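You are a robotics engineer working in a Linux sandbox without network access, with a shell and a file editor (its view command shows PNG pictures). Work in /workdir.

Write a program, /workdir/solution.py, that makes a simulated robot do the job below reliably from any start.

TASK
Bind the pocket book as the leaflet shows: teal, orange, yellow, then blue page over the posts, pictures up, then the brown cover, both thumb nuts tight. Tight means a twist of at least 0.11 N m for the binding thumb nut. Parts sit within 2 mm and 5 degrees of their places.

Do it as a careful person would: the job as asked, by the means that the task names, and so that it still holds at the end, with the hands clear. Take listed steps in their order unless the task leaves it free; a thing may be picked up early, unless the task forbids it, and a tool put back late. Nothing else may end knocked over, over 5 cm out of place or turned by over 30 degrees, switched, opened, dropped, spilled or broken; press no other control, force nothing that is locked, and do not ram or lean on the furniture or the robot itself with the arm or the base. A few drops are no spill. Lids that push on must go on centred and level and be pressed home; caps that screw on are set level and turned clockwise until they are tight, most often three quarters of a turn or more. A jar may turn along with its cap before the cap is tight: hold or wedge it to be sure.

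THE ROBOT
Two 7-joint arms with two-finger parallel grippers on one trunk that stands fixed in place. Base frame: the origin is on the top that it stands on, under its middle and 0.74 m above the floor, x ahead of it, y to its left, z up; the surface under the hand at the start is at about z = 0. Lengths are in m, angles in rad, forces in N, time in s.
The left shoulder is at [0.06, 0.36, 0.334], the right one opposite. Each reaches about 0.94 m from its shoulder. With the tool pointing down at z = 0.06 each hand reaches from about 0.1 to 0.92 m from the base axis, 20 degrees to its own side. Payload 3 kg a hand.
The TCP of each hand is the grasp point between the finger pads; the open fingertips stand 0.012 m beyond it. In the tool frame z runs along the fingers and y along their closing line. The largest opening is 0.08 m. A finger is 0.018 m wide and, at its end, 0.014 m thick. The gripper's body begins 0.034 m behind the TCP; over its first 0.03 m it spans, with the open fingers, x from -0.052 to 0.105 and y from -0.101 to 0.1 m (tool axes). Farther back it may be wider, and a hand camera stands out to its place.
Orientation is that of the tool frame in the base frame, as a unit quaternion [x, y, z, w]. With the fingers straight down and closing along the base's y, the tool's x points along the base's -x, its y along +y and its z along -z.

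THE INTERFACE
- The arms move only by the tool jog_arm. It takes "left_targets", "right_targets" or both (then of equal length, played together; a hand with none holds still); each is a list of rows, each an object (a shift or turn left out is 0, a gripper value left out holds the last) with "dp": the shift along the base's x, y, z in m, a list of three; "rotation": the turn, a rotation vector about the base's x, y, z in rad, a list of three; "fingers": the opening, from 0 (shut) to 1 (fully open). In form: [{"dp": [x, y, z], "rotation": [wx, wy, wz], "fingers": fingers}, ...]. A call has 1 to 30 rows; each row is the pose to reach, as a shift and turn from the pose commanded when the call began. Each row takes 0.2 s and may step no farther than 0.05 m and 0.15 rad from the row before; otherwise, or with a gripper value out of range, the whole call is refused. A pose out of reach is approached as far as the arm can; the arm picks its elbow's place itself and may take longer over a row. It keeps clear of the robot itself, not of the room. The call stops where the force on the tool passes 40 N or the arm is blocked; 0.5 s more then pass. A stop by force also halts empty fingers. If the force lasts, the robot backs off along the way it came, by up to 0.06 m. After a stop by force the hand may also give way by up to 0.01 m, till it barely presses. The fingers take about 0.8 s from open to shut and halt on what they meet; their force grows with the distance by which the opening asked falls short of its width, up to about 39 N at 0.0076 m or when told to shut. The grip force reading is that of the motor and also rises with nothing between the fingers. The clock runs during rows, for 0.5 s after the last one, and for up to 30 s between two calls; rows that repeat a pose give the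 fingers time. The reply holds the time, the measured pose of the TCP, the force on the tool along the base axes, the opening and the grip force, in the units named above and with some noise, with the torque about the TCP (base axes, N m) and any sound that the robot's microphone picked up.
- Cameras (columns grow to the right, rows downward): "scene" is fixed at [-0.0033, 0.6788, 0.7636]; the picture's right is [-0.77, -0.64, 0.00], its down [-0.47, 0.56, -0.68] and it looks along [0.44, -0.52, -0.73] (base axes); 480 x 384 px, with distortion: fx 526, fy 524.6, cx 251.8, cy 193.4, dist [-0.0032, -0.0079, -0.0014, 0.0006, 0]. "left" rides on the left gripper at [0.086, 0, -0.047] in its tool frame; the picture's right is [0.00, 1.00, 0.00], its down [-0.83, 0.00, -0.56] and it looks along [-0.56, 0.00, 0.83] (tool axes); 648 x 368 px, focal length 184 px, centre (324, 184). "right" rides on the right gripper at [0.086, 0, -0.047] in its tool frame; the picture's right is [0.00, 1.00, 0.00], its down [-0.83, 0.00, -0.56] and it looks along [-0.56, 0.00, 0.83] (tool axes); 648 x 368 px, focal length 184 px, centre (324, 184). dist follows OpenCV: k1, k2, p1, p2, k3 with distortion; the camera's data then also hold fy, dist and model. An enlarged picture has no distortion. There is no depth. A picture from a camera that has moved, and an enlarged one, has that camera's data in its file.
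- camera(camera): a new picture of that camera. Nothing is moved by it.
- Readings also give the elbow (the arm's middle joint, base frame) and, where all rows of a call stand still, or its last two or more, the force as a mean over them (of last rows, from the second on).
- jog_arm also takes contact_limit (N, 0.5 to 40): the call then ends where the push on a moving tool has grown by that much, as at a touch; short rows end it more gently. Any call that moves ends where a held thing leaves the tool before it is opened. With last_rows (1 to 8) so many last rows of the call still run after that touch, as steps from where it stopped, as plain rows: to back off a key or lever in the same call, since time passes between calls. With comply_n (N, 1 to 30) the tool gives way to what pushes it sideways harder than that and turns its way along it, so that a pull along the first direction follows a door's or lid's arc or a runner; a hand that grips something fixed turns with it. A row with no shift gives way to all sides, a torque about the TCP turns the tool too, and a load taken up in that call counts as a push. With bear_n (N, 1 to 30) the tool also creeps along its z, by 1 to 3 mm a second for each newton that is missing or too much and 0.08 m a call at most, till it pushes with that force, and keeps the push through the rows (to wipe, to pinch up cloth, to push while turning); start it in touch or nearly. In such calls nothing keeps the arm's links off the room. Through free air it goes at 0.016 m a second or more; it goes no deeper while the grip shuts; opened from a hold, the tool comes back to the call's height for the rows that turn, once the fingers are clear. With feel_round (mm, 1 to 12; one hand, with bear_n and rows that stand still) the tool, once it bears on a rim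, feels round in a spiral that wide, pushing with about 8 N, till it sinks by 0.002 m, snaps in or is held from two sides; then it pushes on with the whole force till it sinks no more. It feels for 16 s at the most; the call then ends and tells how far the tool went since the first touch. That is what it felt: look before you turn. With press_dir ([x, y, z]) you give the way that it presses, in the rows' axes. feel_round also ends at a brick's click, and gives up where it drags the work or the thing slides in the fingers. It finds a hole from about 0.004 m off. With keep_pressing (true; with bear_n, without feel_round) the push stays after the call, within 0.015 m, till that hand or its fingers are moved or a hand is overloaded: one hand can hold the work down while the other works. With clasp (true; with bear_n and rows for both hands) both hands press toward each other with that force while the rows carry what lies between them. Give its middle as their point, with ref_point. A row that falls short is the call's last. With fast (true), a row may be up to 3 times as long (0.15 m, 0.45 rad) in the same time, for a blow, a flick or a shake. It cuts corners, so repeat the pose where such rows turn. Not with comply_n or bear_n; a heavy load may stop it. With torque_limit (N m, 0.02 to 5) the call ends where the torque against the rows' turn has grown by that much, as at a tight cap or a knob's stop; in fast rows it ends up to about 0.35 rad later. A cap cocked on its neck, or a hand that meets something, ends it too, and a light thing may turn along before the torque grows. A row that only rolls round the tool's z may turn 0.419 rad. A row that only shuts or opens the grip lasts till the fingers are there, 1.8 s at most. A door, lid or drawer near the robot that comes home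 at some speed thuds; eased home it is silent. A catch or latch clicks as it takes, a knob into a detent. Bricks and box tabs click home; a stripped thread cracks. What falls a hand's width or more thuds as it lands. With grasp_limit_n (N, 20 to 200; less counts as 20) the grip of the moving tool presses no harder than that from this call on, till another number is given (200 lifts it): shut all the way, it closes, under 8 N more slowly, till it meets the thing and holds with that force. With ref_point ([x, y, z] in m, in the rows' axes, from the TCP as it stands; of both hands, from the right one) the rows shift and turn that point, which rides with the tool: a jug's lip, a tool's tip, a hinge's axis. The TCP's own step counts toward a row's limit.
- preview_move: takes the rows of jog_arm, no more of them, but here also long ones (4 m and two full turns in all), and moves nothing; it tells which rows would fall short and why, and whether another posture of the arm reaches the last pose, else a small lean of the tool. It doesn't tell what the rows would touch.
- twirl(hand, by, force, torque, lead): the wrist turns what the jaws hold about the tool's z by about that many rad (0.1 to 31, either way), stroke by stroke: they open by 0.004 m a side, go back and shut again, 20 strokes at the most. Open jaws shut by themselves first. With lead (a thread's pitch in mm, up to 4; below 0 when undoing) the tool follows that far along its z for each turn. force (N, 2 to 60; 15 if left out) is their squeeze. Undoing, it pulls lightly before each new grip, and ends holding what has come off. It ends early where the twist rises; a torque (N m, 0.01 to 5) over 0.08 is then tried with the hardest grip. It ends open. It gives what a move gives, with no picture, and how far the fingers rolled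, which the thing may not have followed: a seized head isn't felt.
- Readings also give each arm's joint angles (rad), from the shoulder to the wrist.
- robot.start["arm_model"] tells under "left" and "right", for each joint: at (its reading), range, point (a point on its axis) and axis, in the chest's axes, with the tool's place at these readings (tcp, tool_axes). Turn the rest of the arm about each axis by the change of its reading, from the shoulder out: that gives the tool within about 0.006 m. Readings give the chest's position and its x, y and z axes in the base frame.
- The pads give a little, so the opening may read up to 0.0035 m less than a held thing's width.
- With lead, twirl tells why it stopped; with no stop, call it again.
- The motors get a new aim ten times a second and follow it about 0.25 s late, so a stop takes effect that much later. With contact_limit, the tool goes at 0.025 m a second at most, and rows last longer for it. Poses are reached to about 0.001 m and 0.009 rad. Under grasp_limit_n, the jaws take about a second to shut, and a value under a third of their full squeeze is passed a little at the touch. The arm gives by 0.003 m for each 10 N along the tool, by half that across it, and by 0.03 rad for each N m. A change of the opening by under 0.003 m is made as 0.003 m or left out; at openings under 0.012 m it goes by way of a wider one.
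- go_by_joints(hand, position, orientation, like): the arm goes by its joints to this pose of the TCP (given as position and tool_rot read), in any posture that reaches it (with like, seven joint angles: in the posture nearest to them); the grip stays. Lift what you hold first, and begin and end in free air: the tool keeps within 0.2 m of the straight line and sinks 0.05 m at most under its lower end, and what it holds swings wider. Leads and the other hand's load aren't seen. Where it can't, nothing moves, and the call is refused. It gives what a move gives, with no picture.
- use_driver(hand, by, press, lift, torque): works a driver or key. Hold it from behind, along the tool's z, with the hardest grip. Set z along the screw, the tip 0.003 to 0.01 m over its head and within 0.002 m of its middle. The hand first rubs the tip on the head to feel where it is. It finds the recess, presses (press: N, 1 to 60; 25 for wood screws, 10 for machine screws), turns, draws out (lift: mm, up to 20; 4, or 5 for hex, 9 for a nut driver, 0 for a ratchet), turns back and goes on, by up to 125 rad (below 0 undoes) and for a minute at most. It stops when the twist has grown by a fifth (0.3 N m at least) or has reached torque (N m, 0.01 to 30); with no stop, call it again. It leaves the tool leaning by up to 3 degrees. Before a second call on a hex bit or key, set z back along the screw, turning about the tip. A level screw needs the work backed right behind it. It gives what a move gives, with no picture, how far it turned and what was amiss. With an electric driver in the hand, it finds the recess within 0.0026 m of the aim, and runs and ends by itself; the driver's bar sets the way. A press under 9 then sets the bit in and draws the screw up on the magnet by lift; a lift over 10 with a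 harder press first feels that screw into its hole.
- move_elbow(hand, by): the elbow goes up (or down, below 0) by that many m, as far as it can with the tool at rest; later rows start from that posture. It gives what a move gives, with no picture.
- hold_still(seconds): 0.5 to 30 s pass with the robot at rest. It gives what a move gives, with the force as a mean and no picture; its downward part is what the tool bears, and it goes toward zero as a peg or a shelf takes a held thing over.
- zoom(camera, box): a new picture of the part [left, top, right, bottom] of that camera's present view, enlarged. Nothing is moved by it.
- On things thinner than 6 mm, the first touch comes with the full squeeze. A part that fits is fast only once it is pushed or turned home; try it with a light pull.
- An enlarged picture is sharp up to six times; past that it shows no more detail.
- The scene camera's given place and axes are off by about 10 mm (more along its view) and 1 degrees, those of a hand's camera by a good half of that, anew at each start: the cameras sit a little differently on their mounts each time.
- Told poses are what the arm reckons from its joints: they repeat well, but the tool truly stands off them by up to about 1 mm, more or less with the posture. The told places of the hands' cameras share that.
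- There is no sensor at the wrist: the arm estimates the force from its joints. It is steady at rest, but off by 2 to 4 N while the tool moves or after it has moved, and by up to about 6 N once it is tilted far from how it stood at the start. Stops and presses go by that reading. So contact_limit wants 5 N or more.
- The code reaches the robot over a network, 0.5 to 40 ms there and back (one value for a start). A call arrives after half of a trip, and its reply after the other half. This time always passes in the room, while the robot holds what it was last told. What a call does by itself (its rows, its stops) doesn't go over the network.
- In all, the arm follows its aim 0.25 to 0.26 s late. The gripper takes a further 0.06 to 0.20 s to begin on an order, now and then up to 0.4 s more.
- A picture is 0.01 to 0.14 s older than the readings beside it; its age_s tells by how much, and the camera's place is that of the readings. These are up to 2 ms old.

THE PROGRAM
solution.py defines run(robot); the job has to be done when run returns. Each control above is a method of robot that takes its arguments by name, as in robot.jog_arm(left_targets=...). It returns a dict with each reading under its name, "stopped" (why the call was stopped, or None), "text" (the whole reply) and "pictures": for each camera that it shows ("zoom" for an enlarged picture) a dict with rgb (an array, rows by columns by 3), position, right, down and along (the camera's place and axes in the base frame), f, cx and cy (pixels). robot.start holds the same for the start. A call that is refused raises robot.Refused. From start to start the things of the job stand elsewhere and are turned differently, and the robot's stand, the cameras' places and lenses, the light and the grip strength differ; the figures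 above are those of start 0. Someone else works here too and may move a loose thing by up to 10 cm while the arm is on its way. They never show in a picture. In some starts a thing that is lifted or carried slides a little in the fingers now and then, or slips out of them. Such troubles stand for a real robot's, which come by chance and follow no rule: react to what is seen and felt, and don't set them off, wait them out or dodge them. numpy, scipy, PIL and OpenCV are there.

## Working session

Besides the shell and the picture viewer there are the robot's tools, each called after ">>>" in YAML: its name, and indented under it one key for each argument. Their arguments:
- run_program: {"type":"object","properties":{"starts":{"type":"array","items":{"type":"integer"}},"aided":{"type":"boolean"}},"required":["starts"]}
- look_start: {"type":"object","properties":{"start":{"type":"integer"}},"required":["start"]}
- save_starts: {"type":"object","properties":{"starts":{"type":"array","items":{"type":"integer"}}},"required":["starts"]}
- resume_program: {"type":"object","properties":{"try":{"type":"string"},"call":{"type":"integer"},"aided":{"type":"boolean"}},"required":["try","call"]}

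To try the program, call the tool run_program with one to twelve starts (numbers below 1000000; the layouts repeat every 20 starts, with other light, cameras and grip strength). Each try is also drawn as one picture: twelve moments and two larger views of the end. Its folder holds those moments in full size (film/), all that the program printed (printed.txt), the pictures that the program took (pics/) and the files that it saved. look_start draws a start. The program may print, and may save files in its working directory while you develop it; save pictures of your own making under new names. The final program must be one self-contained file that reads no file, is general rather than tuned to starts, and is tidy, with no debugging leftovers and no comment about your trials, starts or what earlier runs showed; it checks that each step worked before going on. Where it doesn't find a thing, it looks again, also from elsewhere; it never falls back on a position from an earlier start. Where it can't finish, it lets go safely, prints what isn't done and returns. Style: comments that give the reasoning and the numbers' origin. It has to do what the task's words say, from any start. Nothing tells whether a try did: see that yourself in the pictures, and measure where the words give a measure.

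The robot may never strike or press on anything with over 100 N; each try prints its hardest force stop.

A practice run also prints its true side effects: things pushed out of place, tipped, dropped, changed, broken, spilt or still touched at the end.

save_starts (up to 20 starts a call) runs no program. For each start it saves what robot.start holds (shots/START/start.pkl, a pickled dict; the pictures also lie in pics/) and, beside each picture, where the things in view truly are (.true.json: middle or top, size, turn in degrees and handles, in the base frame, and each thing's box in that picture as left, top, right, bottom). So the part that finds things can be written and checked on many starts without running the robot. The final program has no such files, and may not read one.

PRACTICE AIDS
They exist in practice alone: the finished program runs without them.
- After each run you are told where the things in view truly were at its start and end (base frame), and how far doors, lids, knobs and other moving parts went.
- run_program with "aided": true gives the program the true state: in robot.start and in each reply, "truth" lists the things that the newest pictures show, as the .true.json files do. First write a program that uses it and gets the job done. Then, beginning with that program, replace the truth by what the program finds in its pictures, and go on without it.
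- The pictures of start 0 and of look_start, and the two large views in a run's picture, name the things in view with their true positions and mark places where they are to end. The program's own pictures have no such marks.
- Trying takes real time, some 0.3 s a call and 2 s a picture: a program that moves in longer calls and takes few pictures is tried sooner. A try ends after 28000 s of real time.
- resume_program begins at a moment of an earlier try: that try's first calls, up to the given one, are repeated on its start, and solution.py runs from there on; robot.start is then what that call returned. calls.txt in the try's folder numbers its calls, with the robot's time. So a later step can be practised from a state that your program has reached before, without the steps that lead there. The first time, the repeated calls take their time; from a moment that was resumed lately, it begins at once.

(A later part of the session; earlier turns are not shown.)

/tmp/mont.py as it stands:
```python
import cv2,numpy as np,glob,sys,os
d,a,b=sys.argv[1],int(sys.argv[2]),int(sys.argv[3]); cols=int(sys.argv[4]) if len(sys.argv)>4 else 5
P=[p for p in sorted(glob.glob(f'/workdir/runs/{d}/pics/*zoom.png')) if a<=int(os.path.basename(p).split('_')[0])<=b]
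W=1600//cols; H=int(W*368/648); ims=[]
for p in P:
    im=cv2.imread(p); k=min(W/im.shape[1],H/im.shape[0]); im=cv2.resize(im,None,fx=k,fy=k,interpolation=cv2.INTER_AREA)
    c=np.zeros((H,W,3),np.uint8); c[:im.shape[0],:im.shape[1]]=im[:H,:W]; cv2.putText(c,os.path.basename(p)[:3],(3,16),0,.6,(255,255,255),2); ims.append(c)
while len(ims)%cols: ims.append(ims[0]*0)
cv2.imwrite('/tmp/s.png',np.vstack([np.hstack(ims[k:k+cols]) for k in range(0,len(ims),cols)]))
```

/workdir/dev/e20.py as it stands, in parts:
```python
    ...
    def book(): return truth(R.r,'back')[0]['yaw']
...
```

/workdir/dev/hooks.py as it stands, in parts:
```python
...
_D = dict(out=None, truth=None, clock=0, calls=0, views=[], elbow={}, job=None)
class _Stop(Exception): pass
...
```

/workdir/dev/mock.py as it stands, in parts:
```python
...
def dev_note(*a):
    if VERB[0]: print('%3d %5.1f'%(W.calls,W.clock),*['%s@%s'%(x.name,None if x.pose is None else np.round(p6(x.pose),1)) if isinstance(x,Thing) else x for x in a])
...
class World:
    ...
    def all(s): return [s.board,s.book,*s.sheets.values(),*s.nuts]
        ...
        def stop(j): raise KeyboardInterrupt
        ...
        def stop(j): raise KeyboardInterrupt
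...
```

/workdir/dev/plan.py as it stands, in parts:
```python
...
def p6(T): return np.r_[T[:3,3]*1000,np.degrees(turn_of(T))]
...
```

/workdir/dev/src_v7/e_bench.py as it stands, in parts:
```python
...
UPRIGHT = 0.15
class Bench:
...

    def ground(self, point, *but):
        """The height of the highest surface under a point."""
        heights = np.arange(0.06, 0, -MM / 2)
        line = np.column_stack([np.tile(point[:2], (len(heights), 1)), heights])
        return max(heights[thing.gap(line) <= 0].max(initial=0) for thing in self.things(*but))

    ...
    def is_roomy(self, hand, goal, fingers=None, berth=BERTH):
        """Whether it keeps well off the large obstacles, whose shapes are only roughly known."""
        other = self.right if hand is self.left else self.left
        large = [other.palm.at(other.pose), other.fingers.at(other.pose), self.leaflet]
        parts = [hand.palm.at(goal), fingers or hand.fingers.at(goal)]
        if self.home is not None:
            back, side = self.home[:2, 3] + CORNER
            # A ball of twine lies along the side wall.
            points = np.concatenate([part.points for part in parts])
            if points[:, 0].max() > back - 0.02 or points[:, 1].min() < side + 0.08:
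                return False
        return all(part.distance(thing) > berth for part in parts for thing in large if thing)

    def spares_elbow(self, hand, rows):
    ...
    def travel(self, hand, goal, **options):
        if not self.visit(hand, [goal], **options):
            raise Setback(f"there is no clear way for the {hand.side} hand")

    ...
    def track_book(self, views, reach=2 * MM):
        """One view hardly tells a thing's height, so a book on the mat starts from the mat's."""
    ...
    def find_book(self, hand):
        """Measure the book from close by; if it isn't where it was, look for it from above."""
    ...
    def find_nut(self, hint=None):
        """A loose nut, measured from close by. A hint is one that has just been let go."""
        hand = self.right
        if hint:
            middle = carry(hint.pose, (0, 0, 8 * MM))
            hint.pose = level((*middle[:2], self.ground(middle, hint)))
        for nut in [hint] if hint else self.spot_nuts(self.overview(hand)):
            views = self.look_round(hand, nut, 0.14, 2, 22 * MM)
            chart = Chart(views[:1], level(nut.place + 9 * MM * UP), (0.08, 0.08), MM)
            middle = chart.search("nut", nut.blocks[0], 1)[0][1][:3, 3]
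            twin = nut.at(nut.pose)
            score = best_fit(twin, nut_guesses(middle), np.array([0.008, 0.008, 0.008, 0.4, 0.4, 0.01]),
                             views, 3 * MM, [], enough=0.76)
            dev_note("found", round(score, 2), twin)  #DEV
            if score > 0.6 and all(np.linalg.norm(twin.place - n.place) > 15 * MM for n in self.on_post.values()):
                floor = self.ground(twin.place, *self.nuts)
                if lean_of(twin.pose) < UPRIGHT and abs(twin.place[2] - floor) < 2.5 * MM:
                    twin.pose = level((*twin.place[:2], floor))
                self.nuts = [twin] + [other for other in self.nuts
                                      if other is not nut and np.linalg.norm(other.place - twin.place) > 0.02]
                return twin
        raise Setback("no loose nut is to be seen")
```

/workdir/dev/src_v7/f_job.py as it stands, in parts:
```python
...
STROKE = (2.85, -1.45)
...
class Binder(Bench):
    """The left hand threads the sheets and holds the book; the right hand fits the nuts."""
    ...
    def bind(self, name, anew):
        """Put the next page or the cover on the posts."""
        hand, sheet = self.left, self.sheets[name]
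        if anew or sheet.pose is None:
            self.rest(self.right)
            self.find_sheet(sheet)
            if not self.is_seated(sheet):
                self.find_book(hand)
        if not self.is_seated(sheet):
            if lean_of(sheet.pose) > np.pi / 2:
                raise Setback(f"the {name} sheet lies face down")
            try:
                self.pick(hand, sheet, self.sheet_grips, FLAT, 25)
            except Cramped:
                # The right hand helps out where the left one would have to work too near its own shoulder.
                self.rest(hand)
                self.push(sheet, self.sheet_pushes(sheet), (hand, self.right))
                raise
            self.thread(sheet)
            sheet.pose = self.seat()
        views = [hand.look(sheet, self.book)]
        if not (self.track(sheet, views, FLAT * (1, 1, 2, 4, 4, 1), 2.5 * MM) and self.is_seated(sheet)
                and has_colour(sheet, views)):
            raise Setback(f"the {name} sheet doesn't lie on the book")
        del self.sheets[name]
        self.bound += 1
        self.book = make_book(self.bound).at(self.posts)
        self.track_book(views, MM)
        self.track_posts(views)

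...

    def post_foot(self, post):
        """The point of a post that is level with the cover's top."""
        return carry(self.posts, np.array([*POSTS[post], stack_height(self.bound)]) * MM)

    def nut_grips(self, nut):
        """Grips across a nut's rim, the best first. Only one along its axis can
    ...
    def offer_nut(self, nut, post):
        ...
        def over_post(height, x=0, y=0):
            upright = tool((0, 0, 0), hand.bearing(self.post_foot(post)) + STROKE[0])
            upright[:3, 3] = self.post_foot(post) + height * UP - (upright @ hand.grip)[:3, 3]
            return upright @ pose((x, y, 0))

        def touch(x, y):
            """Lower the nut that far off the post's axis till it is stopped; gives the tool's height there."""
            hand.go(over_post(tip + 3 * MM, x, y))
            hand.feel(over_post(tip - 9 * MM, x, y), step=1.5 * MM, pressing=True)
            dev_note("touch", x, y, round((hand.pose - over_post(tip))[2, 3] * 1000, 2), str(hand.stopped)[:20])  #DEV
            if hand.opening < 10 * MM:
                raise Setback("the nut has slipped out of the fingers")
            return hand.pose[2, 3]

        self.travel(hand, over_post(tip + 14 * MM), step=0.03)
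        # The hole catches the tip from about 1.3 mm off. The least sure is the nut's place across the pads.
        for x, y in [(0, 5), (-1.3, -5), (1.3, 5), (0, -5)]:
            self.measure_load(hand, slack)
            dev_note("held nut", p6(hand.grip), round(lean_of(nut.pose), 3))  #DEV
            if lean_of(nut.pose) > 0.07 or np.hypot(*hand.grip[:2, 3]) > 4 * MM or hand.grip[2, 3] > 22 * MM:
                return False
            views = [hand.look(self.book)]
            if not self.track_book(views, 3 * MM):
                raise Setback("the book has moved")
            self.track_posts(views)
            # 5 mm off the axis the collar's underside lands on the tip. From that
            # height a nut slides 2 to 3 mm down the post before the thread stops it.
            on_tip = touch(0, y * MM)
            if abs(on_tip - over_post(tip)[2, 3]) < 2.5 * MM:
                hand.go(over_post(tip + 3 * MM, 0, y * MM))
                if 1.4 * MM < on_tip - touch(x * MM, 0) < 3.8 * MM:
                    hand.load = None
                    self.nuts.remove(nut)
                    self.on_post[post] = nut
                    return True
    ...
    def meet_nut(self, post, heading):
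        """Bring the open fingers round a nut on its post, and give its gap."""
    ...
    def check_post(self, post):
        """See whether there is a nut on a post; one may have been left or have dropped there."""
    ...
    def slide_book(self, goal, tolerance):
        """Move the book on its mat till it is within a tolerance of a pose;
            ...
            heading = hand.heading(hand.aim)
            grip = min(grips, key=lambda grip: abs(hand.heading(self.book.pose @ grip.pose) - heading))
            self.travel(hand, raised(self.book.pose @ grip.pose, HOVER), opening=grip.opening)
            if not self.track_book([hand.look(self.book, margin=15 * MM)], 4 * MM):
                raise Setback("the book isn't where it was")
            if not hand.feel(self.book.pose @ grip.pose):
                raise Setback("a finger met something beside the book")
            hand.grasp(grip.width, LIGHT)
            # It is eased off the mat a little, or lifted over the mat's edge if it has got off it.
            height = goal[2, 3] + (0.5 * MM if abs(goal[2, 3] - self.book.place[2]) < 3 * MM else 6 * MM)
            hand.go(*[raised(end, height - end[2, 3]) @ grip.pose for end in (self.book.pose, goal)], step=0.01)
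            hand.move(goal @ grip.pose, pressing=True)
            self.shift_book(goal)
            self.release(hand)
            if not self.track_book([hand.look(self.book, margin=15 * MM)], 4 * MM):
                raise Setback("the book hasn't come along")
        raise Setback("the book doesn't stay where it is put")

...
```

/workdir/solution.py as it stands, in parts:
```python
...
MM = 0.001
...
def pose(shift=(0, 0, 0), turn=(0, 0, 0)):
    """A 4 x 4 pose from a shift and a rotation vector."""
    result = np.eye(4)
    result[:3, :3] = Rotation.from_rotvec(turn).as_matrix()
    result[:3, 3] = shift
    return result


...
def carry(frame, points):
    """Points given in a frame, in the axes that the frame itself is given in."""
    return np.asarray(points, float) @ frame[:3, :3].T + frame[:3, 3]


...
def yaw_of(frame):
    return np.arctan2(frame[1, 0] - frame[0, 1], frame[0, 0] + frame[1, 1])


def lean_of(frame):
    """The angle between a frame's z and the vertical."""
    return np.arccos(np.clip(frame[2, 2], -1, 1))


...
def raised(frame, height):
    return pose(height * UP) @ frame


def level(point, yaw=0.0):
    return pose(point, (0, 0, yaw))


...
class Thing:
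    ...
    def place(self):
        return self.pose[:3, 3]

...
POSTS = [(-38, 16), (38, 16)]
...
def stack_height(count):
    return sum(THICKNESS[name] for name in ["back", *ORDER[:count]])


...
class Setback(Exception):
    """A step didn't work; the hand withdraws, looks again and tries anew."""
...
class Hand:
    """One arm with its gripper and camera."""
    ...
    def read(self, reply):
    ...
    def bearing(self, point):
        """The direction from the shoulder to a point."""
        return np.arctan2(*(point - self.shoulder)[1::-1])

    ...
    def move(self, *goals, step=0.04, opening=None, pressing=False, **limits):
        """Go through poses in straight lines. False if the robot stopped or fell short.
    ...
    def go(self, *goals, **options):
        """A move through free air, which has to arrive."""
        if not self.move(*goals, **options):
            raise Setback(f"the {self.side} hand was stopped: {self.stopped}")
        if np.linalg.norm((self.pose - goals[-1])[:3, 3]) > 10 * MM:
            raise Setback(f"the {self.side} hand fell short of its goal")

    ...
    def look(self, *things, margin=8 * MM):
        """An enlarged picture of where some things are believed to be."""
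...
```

View /tmp/s1.png

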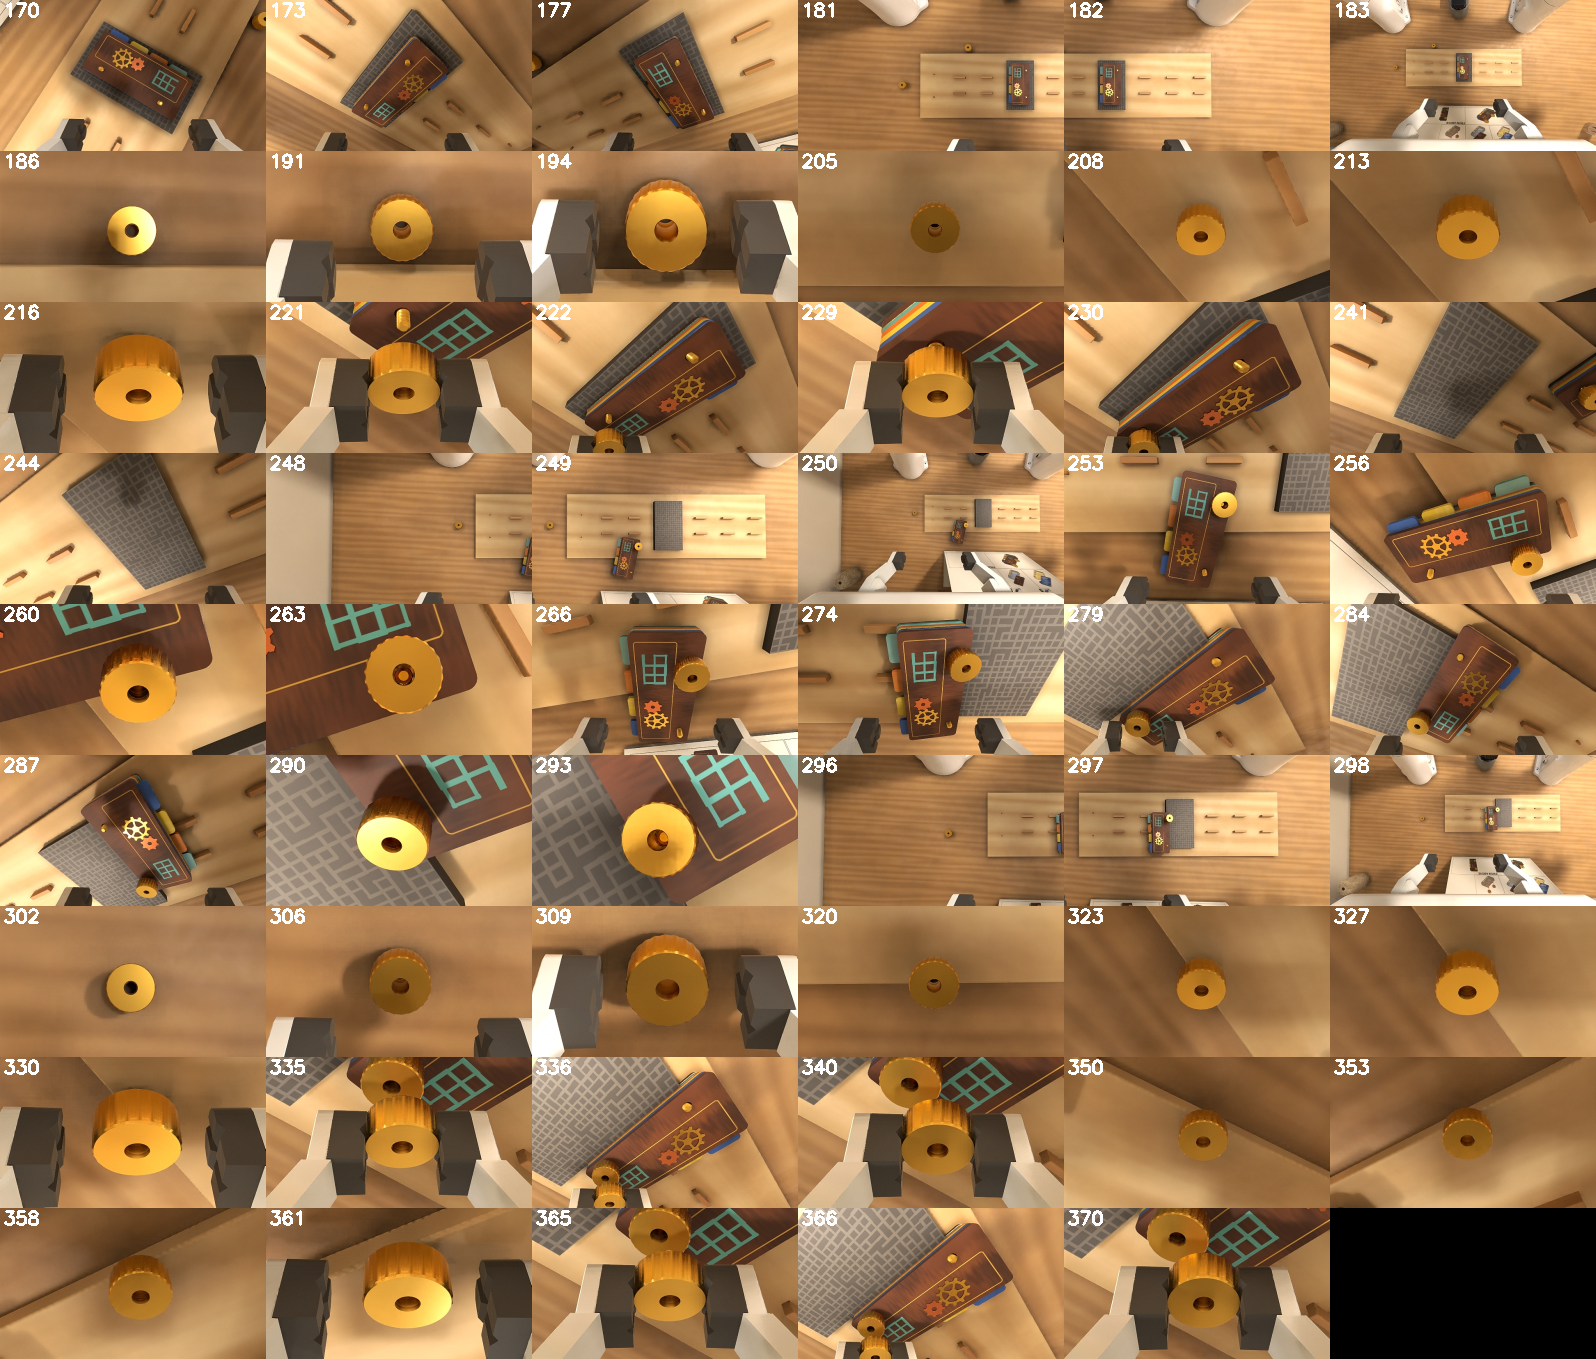

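View /tmp/s.png

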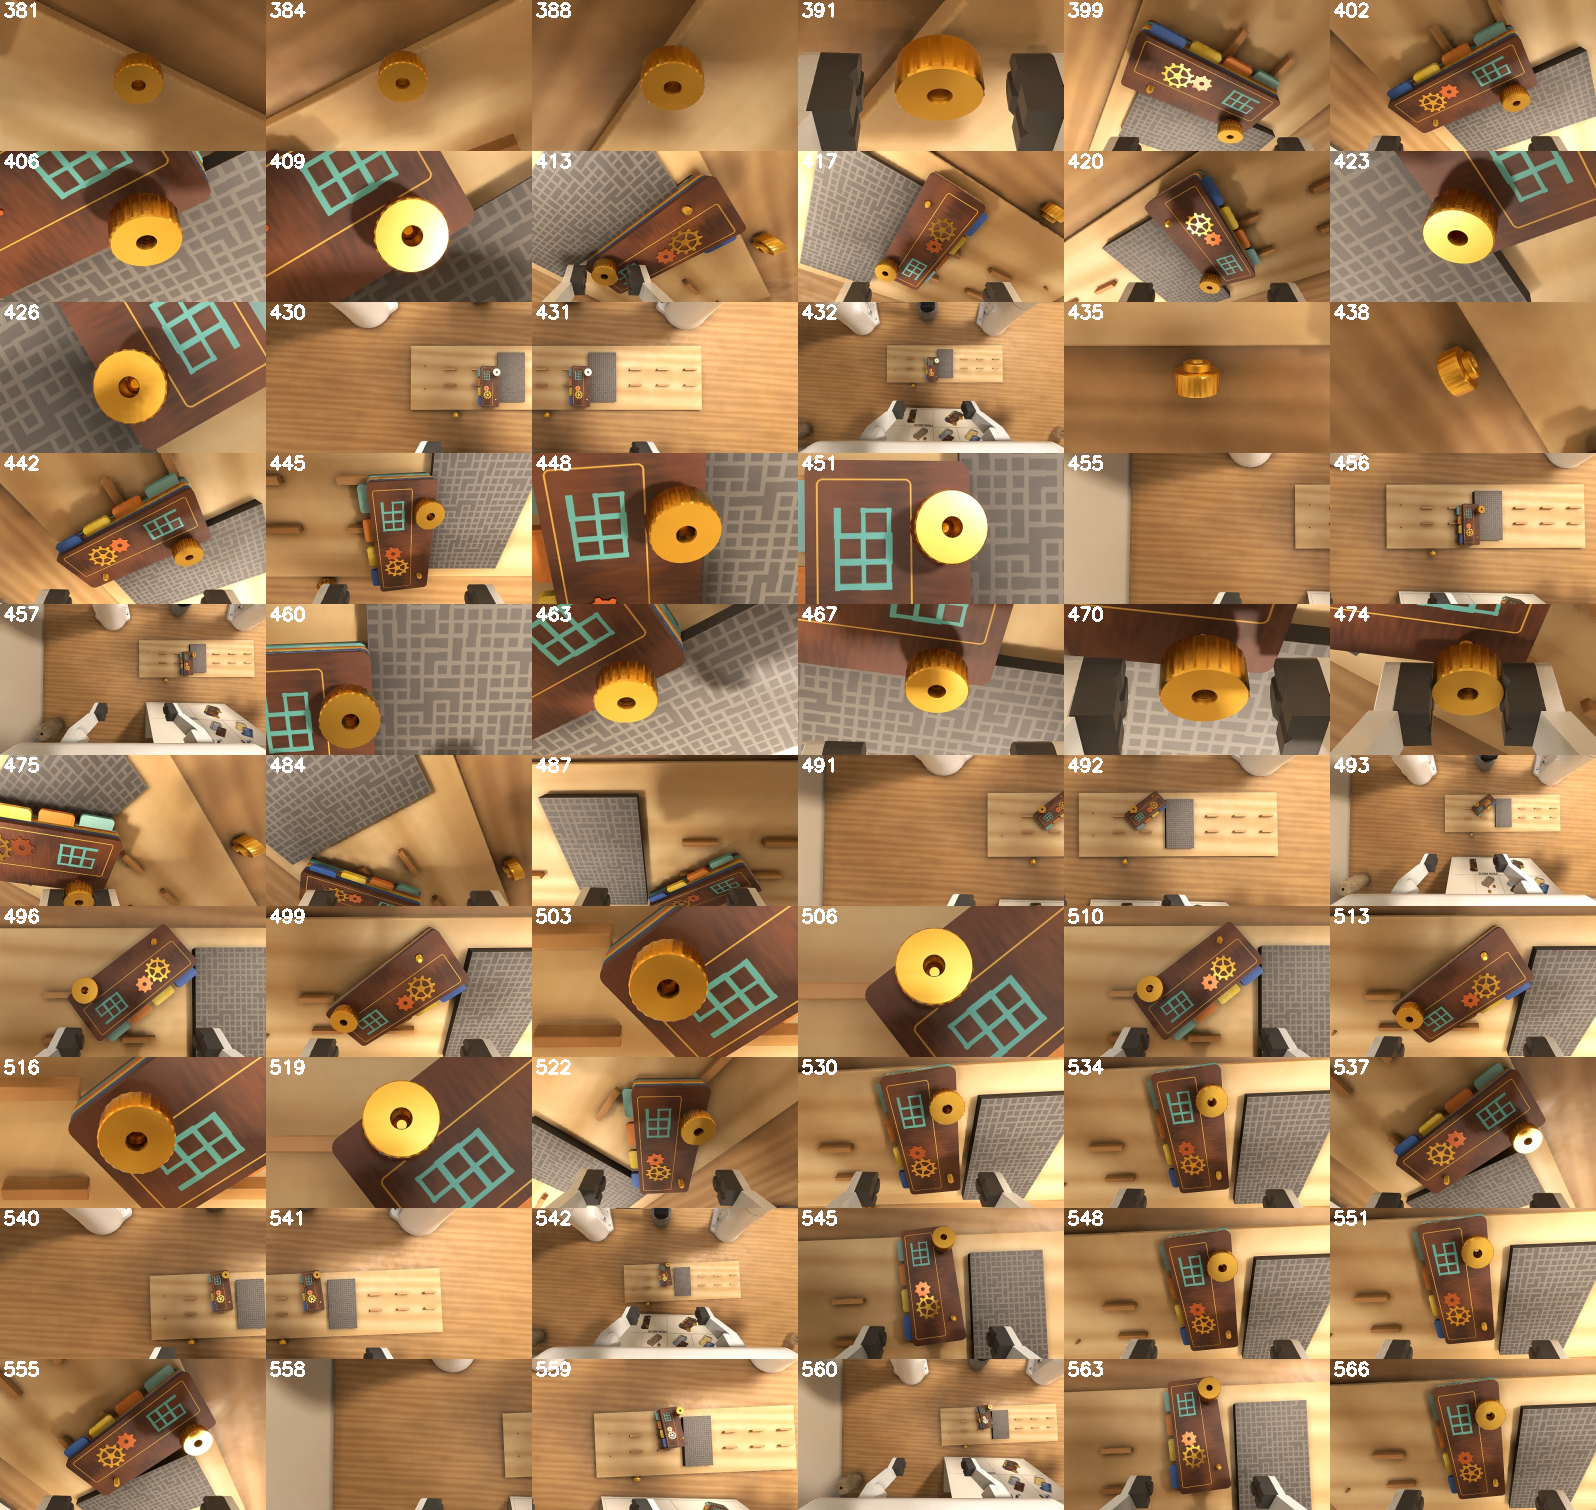

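```bash
cd /workdir; sed -n '190,260p' runs/046_start116/calls.txt | awk '{printf "%s | ", $0} NR%5==0{print ""}'; echo; for n in 221 222 229 230; do cat runs/046_start116/pics/${n}_zoom.json | tr -d '\n ' | cut -c1-420; echo; done; python3 /tmp/mont.py 046_start116 216 230 3; ls runs/046_start116; ls runs/046_start116/film
```

```text
190 196.7 s jog_arm | 191 196.7 s zoom | 192 197.9 s jog_arm | 193 198.0 s preview_move | 194 203.7 s jog_arm | 
195 203.7 s zoom | 196 203.8 s zoom | 197 205.1 s jog_arm | 198 206.7 s jog_arm | 199 207.6 s jog_arm | 
200 208.5 s jog_arm | 201 210.2 s jog_arm | 202 211.3 s jog_arm | 203 211.3 s zoom | 204 211.4 s zoom | 
205 213.0 s move_elbow | 206 213.1 s preview_move | 207 215.6 s jog_arm | 208 216.6 s jog_arm | 209 217.5 s jog_arm | 
210 218.6 s jog_arm | 211 219.8 s jog_arm | 212 219.8 s preview_move | 213 221.4 s jog_arm | 214 221.4 s zoom | 
215 221.5 s preview_move | 216 222.8 s jog_arm | 217 222.8 s zoom | 218 223.7 s preview_move | 219 228.4 s jog_arm | 
220 228.4 s zoom | 221 228.4 s zoom | 222 228.5 s zoom | 223 231.2 s preview_move | 224 233.3 s jog_arm | 
225 233.3 s zoom | 226 233.5 s preview_move | 227 236.0 s jog_arm | 228 236.1 s zoom | 229 240.9 s preview_move | 
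230 242.0 s jog_arm | 231 242.0 s zoom | 232 242.1 s preview_move | 233 243.9 s jog_arm | 234 243.9 s zoom | 
235 244.1 s preview_move | 236 247.4 s jog_arm | 237 247.4 s zoom | 238 250.3 s jog_arm | 239 251.8 s jog_arm | 
240 256.5 s jog_arm | 241 257.4 s jog_arm | 242 258.4 s jog_arm | 243 259.5 s jog_arm | 244 259.5 s zoom | 
245 260.0 s preview_move | 246 266.5 s jog_arm | 247 267.6 s jog_arm | 248 268.9 s jog_arm | 249 269.0 s zoom | 
250 270.8 s jog_arm | 251 270.8 s preview_move | 252 271.9 s jog_arm | 253 271.9 s zoom | 254 272.1 s preview_move | 
255 273.4 s jog_arm | 256 273.4 s zoom | 257 274.3 s preview_move | 258 275.4 s jog_arm | 259 275.4 s zoom | 
260 275.6 s preview_move | 
{"position":[0.3438,0.1033,0.1253],"right":[0.6967,-0.7174,-0.0046],"down":[-0.5909,-0.5776,0.5632],"along":[-0.4066,-0.3896,-0.8263],"f":824.2,"cx":306.0,"cy":-116.7,"age_s":0.039}

{"position":[0.3439,0.1031,0.1249],"right":[0.6962,-0.7178,-0.0043],"down":[-0.5914,-0.5769,0.5634],"along":[-0.4069,-0.3897,-0.8262],"f":365.3,"cx":174.8,"cy":212.8,"age_s":0.019}

{"position":[0.3428,0.1013,0.1247],"right":[0.6958,-0.7182,0.0034],"down":[-0.5949,-0.5737,0.5631],"along":[-0.4024,-0.3938,-0.8264],"f":814.3,"cx":310.7,"cy":-106.4,"age_s":0.042}

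{"position":[0.3428,0.1014,0.1247],"right":[0.6959,-0.7182,0.0034],"down":[-0.5949,-0.5737,0.5631],"along":[-0.4024,-0.3938,-0.8264],"f":361.4,"cx":181.3,"cy":216.5,"age_s":0.032}

calls.txt
film
film.png
pics
printed.txt
solution.py
00_0s.png
01_32s.png
02_61s.png
03_88s.png
04_112s.png
05_142s.png
06_183s.png
07_228s.png
08_287s.png
09_357s.png
10_444s.png
11_544s.png
```

View /tmp/s.png

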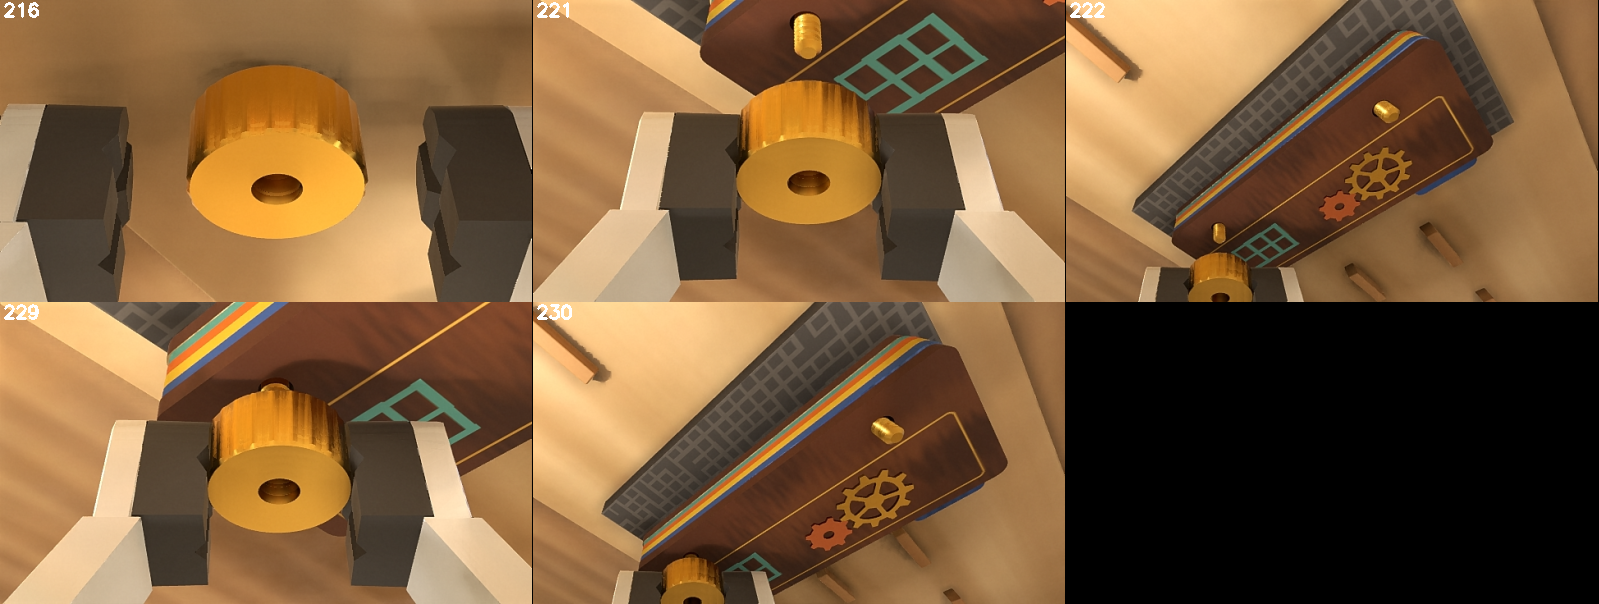

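```bash
cd /workdir; grep -h " touch " runs/0[34]*/dbg.txt | awk '{print $4,$5,$6}' | paste - - | head -70
```

```text
0 0.005 0.82	0.0 0 -2.18
0 0.005 -0.45	0.0 0 -3.45
0 0.005 0.1	0.0 0 -2.6
0 0.005 0.4	0.0 0 -2.7
0 0.005 0.28	0.0 0 -2.52
0 0.005 -0.19	0.0 0 -3.09
0 0.005 0.21	0.0 0 -2.69
0 0.005 0.45	0.0 0 -2.35
0 0.005 0.35	0.0 0 -2.55
0 0.005 0.52	0.0 0 -2.48
0 0.005 0.44	0.0 0 -2.46
0 0.005 0.49	0.0 0 -2.51
0 0.005 -0.22	0.0 0 -3.12
0 0.005 -0.08	0.0 0 -2.88
```

```bash
cd /workdir; python3 - <<'E'
def sub(p,old,new):
    s=open(p).read(); assert s.count(old)==1,(p,old,s.count(old)); open(p,'w').write(s.replace(old,new))
F,B='src/f_job.py','src/e_bench.py'
sub(F,'''    def post_foot(self, post):
        """The point of a post that is level with the cover's top."""
        return carry(self.posts, np.array([*POSTS[post], stack_height(self.bound)]) * MM)

''','')
sub(B,'''    def ground(self, point, *but):''','''    def post_foot(self, post):
        """The point of a post that is level with the top layer's face."""
        return carry(self.posts, np.array([*POSTS[post], stack_height(self.bound)]) * MM)

    def ground(self, point, *but):''')
sub(B,'''            if score > 0.6 and all(np.linalg.norm(twin.place - n.place) > 15 * MM for n in self.on_post.values()):
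''','''            # One that is on a post isn't loose: lifting it would lift the book.
            fast = any(np.linalg.norm((twin.place - self.post_foot(post))[:2]) < 3 * MM
                       and lean_of(twin.pose) < UPRIGHT for post in range(len(POSTS)))
            fast = fast or any(np.linalg.norm(twin.place - n.place) < 15 * MM for n in self.on_post.values())
            if score > 0.6 and not fast:
''')
sub(F,'''            return hand.pose[2, 3]

        self.travel(hand, over_post(tip + 14 * MM), step=0.03)
''','''            return hand.pose[2, 3]

        def sinks(x, y):
            """5 mm off the axis, at y, the collar's underside lands on the tip. From that
            height a nut on the axis slides 3 mm down the post before the thread stops it."""
            on_tip = touch(0, y)
            if abs(on_tip - over_post(tip)[2, 3]) > 2.5 * MM:
                return False
            hand.go(over_post(tip + 3 * MM, 0, y))
            return 1.4 * MM < on_tip - touch(x, 0) < 3.8 * MM

        def lifts_book():
            """The touches can mislead, since the hand may give way after a stop. If the
            thread has caught the nut all the same, the book rises with it; it is set back."""
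            for height in (tip + 14 * MM, tip - 3 * MM):
                hand.move(raised(hand.aim, (over_post(height) - hand.aim)[2, 3]), step=5 * MM, pressing=True)
                if self.track_book([hand.look(self.book)], 3 * MM):
                    return height < tip
            raise Setback("the book has moved")

        self.travel(hand, over_post(tip + 14 * MM), step=0.03)
''')
s=open(F).read(); a=s.index("            # 5 mm off the axis the collar's underside lands on the tip. From that\n"); b=s.index("        return False\n\n    def measure_gap")
s=s[:a]+'''            if sinks(x * MM, y * MM) or lifts_book():
                hand.load = None
                self.nuts.remove(nut)
                self.on_post[post] = nut
                return True
'''+s[b:]; open(F,'w').write(s)
sub(F,'''            self.find_book(hand)
            self.check_post(post)
        # A long stroke walks the book by a millimetre or two; it has to stay on its mat.
        self.slide_book(self.home, 15 * MM)
''','''            self.find_book(hand)
        # A long stroke walks the book by a millimetre or two; it has to stay on its mat.
        self.slide_book(self.home, 15 * MM)
        if anew:
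            self.check_post(post)
''')
sub(F,'''            # It is eased off the mat a little, or lifted over the mat's edge if it has got off it.
            height = goal[2, 3] + (0.5 * MM if abs(goal[2, 3] - self.book.place[2]) < 3 * MM else 6 * MM)
            hand.go(*[raised(end, height - end[2, 3]) @ grip.pose for end in (self.book.pose, goal)], step=0.01)
            hand.move(goal @ grip.pose, pressing=True)
''','''            # It is eased off the mat a little. If it has got off the mat, it is lifted
            # well over the edge: under a loose nut the back cover hangs up to 12 mm low.
            on_mat = abs(goal[2, 3] - self.book.place[2]) < 3 * MM and lean_of(self.book.pose) < 0.06
            height = goal[2, 3] + (0.5 if on_mat else 16) * MM
            ends = [level((*end[:2, 3], height), yaw_of(end)) for end in (self.book.pose, goal)]
            hand.go(*[end @ grip.pose for end in ends], step=0.01)
            hand.move(goal @ grip.pose, step=5 * MM, pressing=True)
''')
E
sed -n '/def offer_nut/,/def measure_gap/p' src/f_job.py
cat > dev/x12.py <<'E'
DEV_REL=False
# by home y: 2 -> forced reject; 7 -> forced miss; 12 / 22 -> book carried off by its nut
def _mode(job): return {2:'reject',7:'miss',12:'carry',22:'carry'}[min((2,7,12,22),key=lambda k:abs(k/100-job.home[1,3]))]
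_offer,_feel,_run_down=Binder.offer_nut,Hand.feel,Binder.run_down
_did=set(); _n=[0]
def _f(self,*goals,**kw):
    job=_D['job']
    if self.load and self.load.name=='nut' and kw.get('step')==1.5*MM:
        _n[0]+=1
        if _n[0]==2 and _mode(job)=='miss':
            self.go(self.aim@pose((0,-4.5*MM,0))); return _feel(self,goals[0]@pose((0,-4.5*MM,0)),**kw)
        if _n[0]==2 and _mode(job)=='reject':
            r=_feel(self,*goals,**kw); dev_note('TEST true touch',p6(self.pose)); self.move(raised(self.aim,2.5*MM),pressing=True); return r
    return _feel(self,*goals,**kw)
def _o(self,nut,post):
    ok=_offer(self,nut,post); dev_note('OFFER',ok,nut,self.book)
    if ok and _mode(self)=='carry' and 'carry' not in _did:
        _did.add('carry'); h=self.right; h.load=nut; self.nuts.append(nut); del self.on_post[post]
        h.go(raised(h.aim,17*MM)); raise Setback('TEST carry the book off')
    return ok
def _r(self,post):
    h=self.right; first=h.bearing(self.on_post[post].place)+STROKE[0]
    gap=self.meet_nut(post,first); dev_note('ON POST gap',round(gap*1000,2),self.on_post[post],self.book,self.board); raise _Stop()
Binder.offer_nut,Binder.run_down,Hand.feel=_o,_r,_f
E
python3 dev/build.py final; awk 'length>116' solution.py;  (timeout 100 python3 dev/mock.py 16 > /tmp/m1.txt 2>&1 &) ; timeout 100 python3 dev/mock.py 3 nut; sleep 3; cat /tmp/m1.txt; python3 dev/build.py dev dev/x12.py
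```

```text
    def offer_nut(self, nut, post):
        """Put the held nut on a post. False if it doesn't sit true in the fingers."""
        hand = self.right
        slack = np.array([0.7 * MM, 0.7 * MM, 0.7 * MM, 0.05, 0.05, 0.01])
        tip = (POST_TOP - stack_height(self.bound)) * MM

        def over_post(height, x=0, y=0):
            upright = tool((0, 0, 0), hand.bearing(self.post_foot(post)) + STROKE[0])
            upright[:3, 3] = self.post_foot(post) + height * UP - (upright @ hand.grip)[:3, 3]
            return upright @ pose((x, y, 0))

        def touch(x, y):
            """Lower the nut that far off the post's axis till it is stopped; gives the tool's height there."""
            hand.go(over_post(tip + 3 * MM, x, y))
            hand.feel(over_post(tip - 9 * MM, x, y), step=1.5 * MM, pressing=True)
            dev_note("touch", x, y, round((hand.pose - over_post(tip))[2, 3] * 1000, 2), str(hand.stopped)[:20])  #DEV
            if hand.opening < 10 * MM:
                raise Setback("the nut has slipped out of the fingers")
            return hand.pose[2, 3]

        def sinks(x, y):
            """5 mm off the axis, at y, the collar's underside lands on the tip. From that
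            height a nut on the axis slides 3 mm down the post before the thread stops it."""
            on_tip = touch(0, y)
            if abs(on_tip - over_post(tip)[2, 3]) > 2.5 * MM:
                return False
            hand.go(over_post(tip + 3 * MM, 0, y))
            return 1.4 * MM < on_tip - touch(x, 0) < 3.8 * MM

        def lifts_book():
            """The touches can mislead, since the hand may give way after a stop. If the
            thread has caught the nut all the same, the book rises with it; it is set back."""
            for height in (tip + 14 * MM, tip - 3 * MM):
                hand.move(raised(hand.aim, (over_post(height) - hand.aim)[2, 3]), step=5 * MM, pressing=True)
                if self.track_book([hand.look(self.book)], 3 * MM):
                    return height < tip
            raise Setback("the book has moved")

        self.travel(hand, over_post(tip + 14 * MM), step=0.03)
        # The hole catches the tip from about 1.3 mm off. The least sure is the nut's place across the pads.
        for x, y in [(0, 5), (-1.3, -5), (1.3, 5), (0, -5)]:
            self.measure_load(hand, slack)
            dev_note("held nut", p6(hand.grip), round(lean_of(nut.pose), 3))  #DEV
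            if lean_of(nut.pose) > 0.07 or np.hypot(*hand.grip[:2, 3]) > 4 * MM or hand.grip[2, 3] > 22 * MM:
                return False
            views = [hand.look(self.book)]
            if not self.track_book(views, 3 * MM):
                raise Setback("the book has moved")
            self.track_posts(views)
            if sinks(x * MM, y * MM) or lifts_book():
                hand.load = None
                self.nuts.remove(nut)
                self.on_post[post] = nut
                return True
        return False

    def measure_gap(self, post):
1953 lines
L16 0 bound 5 gaps [-0.5, -0.5] book off 0.4 t 829 calls 659 elbow -0.41/-0.72 cpu 35  {'left HITS palm': 373, 'right HITS palm': 376}
      1 x The pads slip on the nut after 9 strokes.
      1 x The pads slip on the nut after 10 strokes.
      1 x The pads slip on the nut after 0 strokes.
2089 lines
```

```bash
cd /workdir; (timeout 500 python3 dev/mock.py 3 nut > /tmp/m3.txt 2>&1 &)
```

```text
(no output)
```

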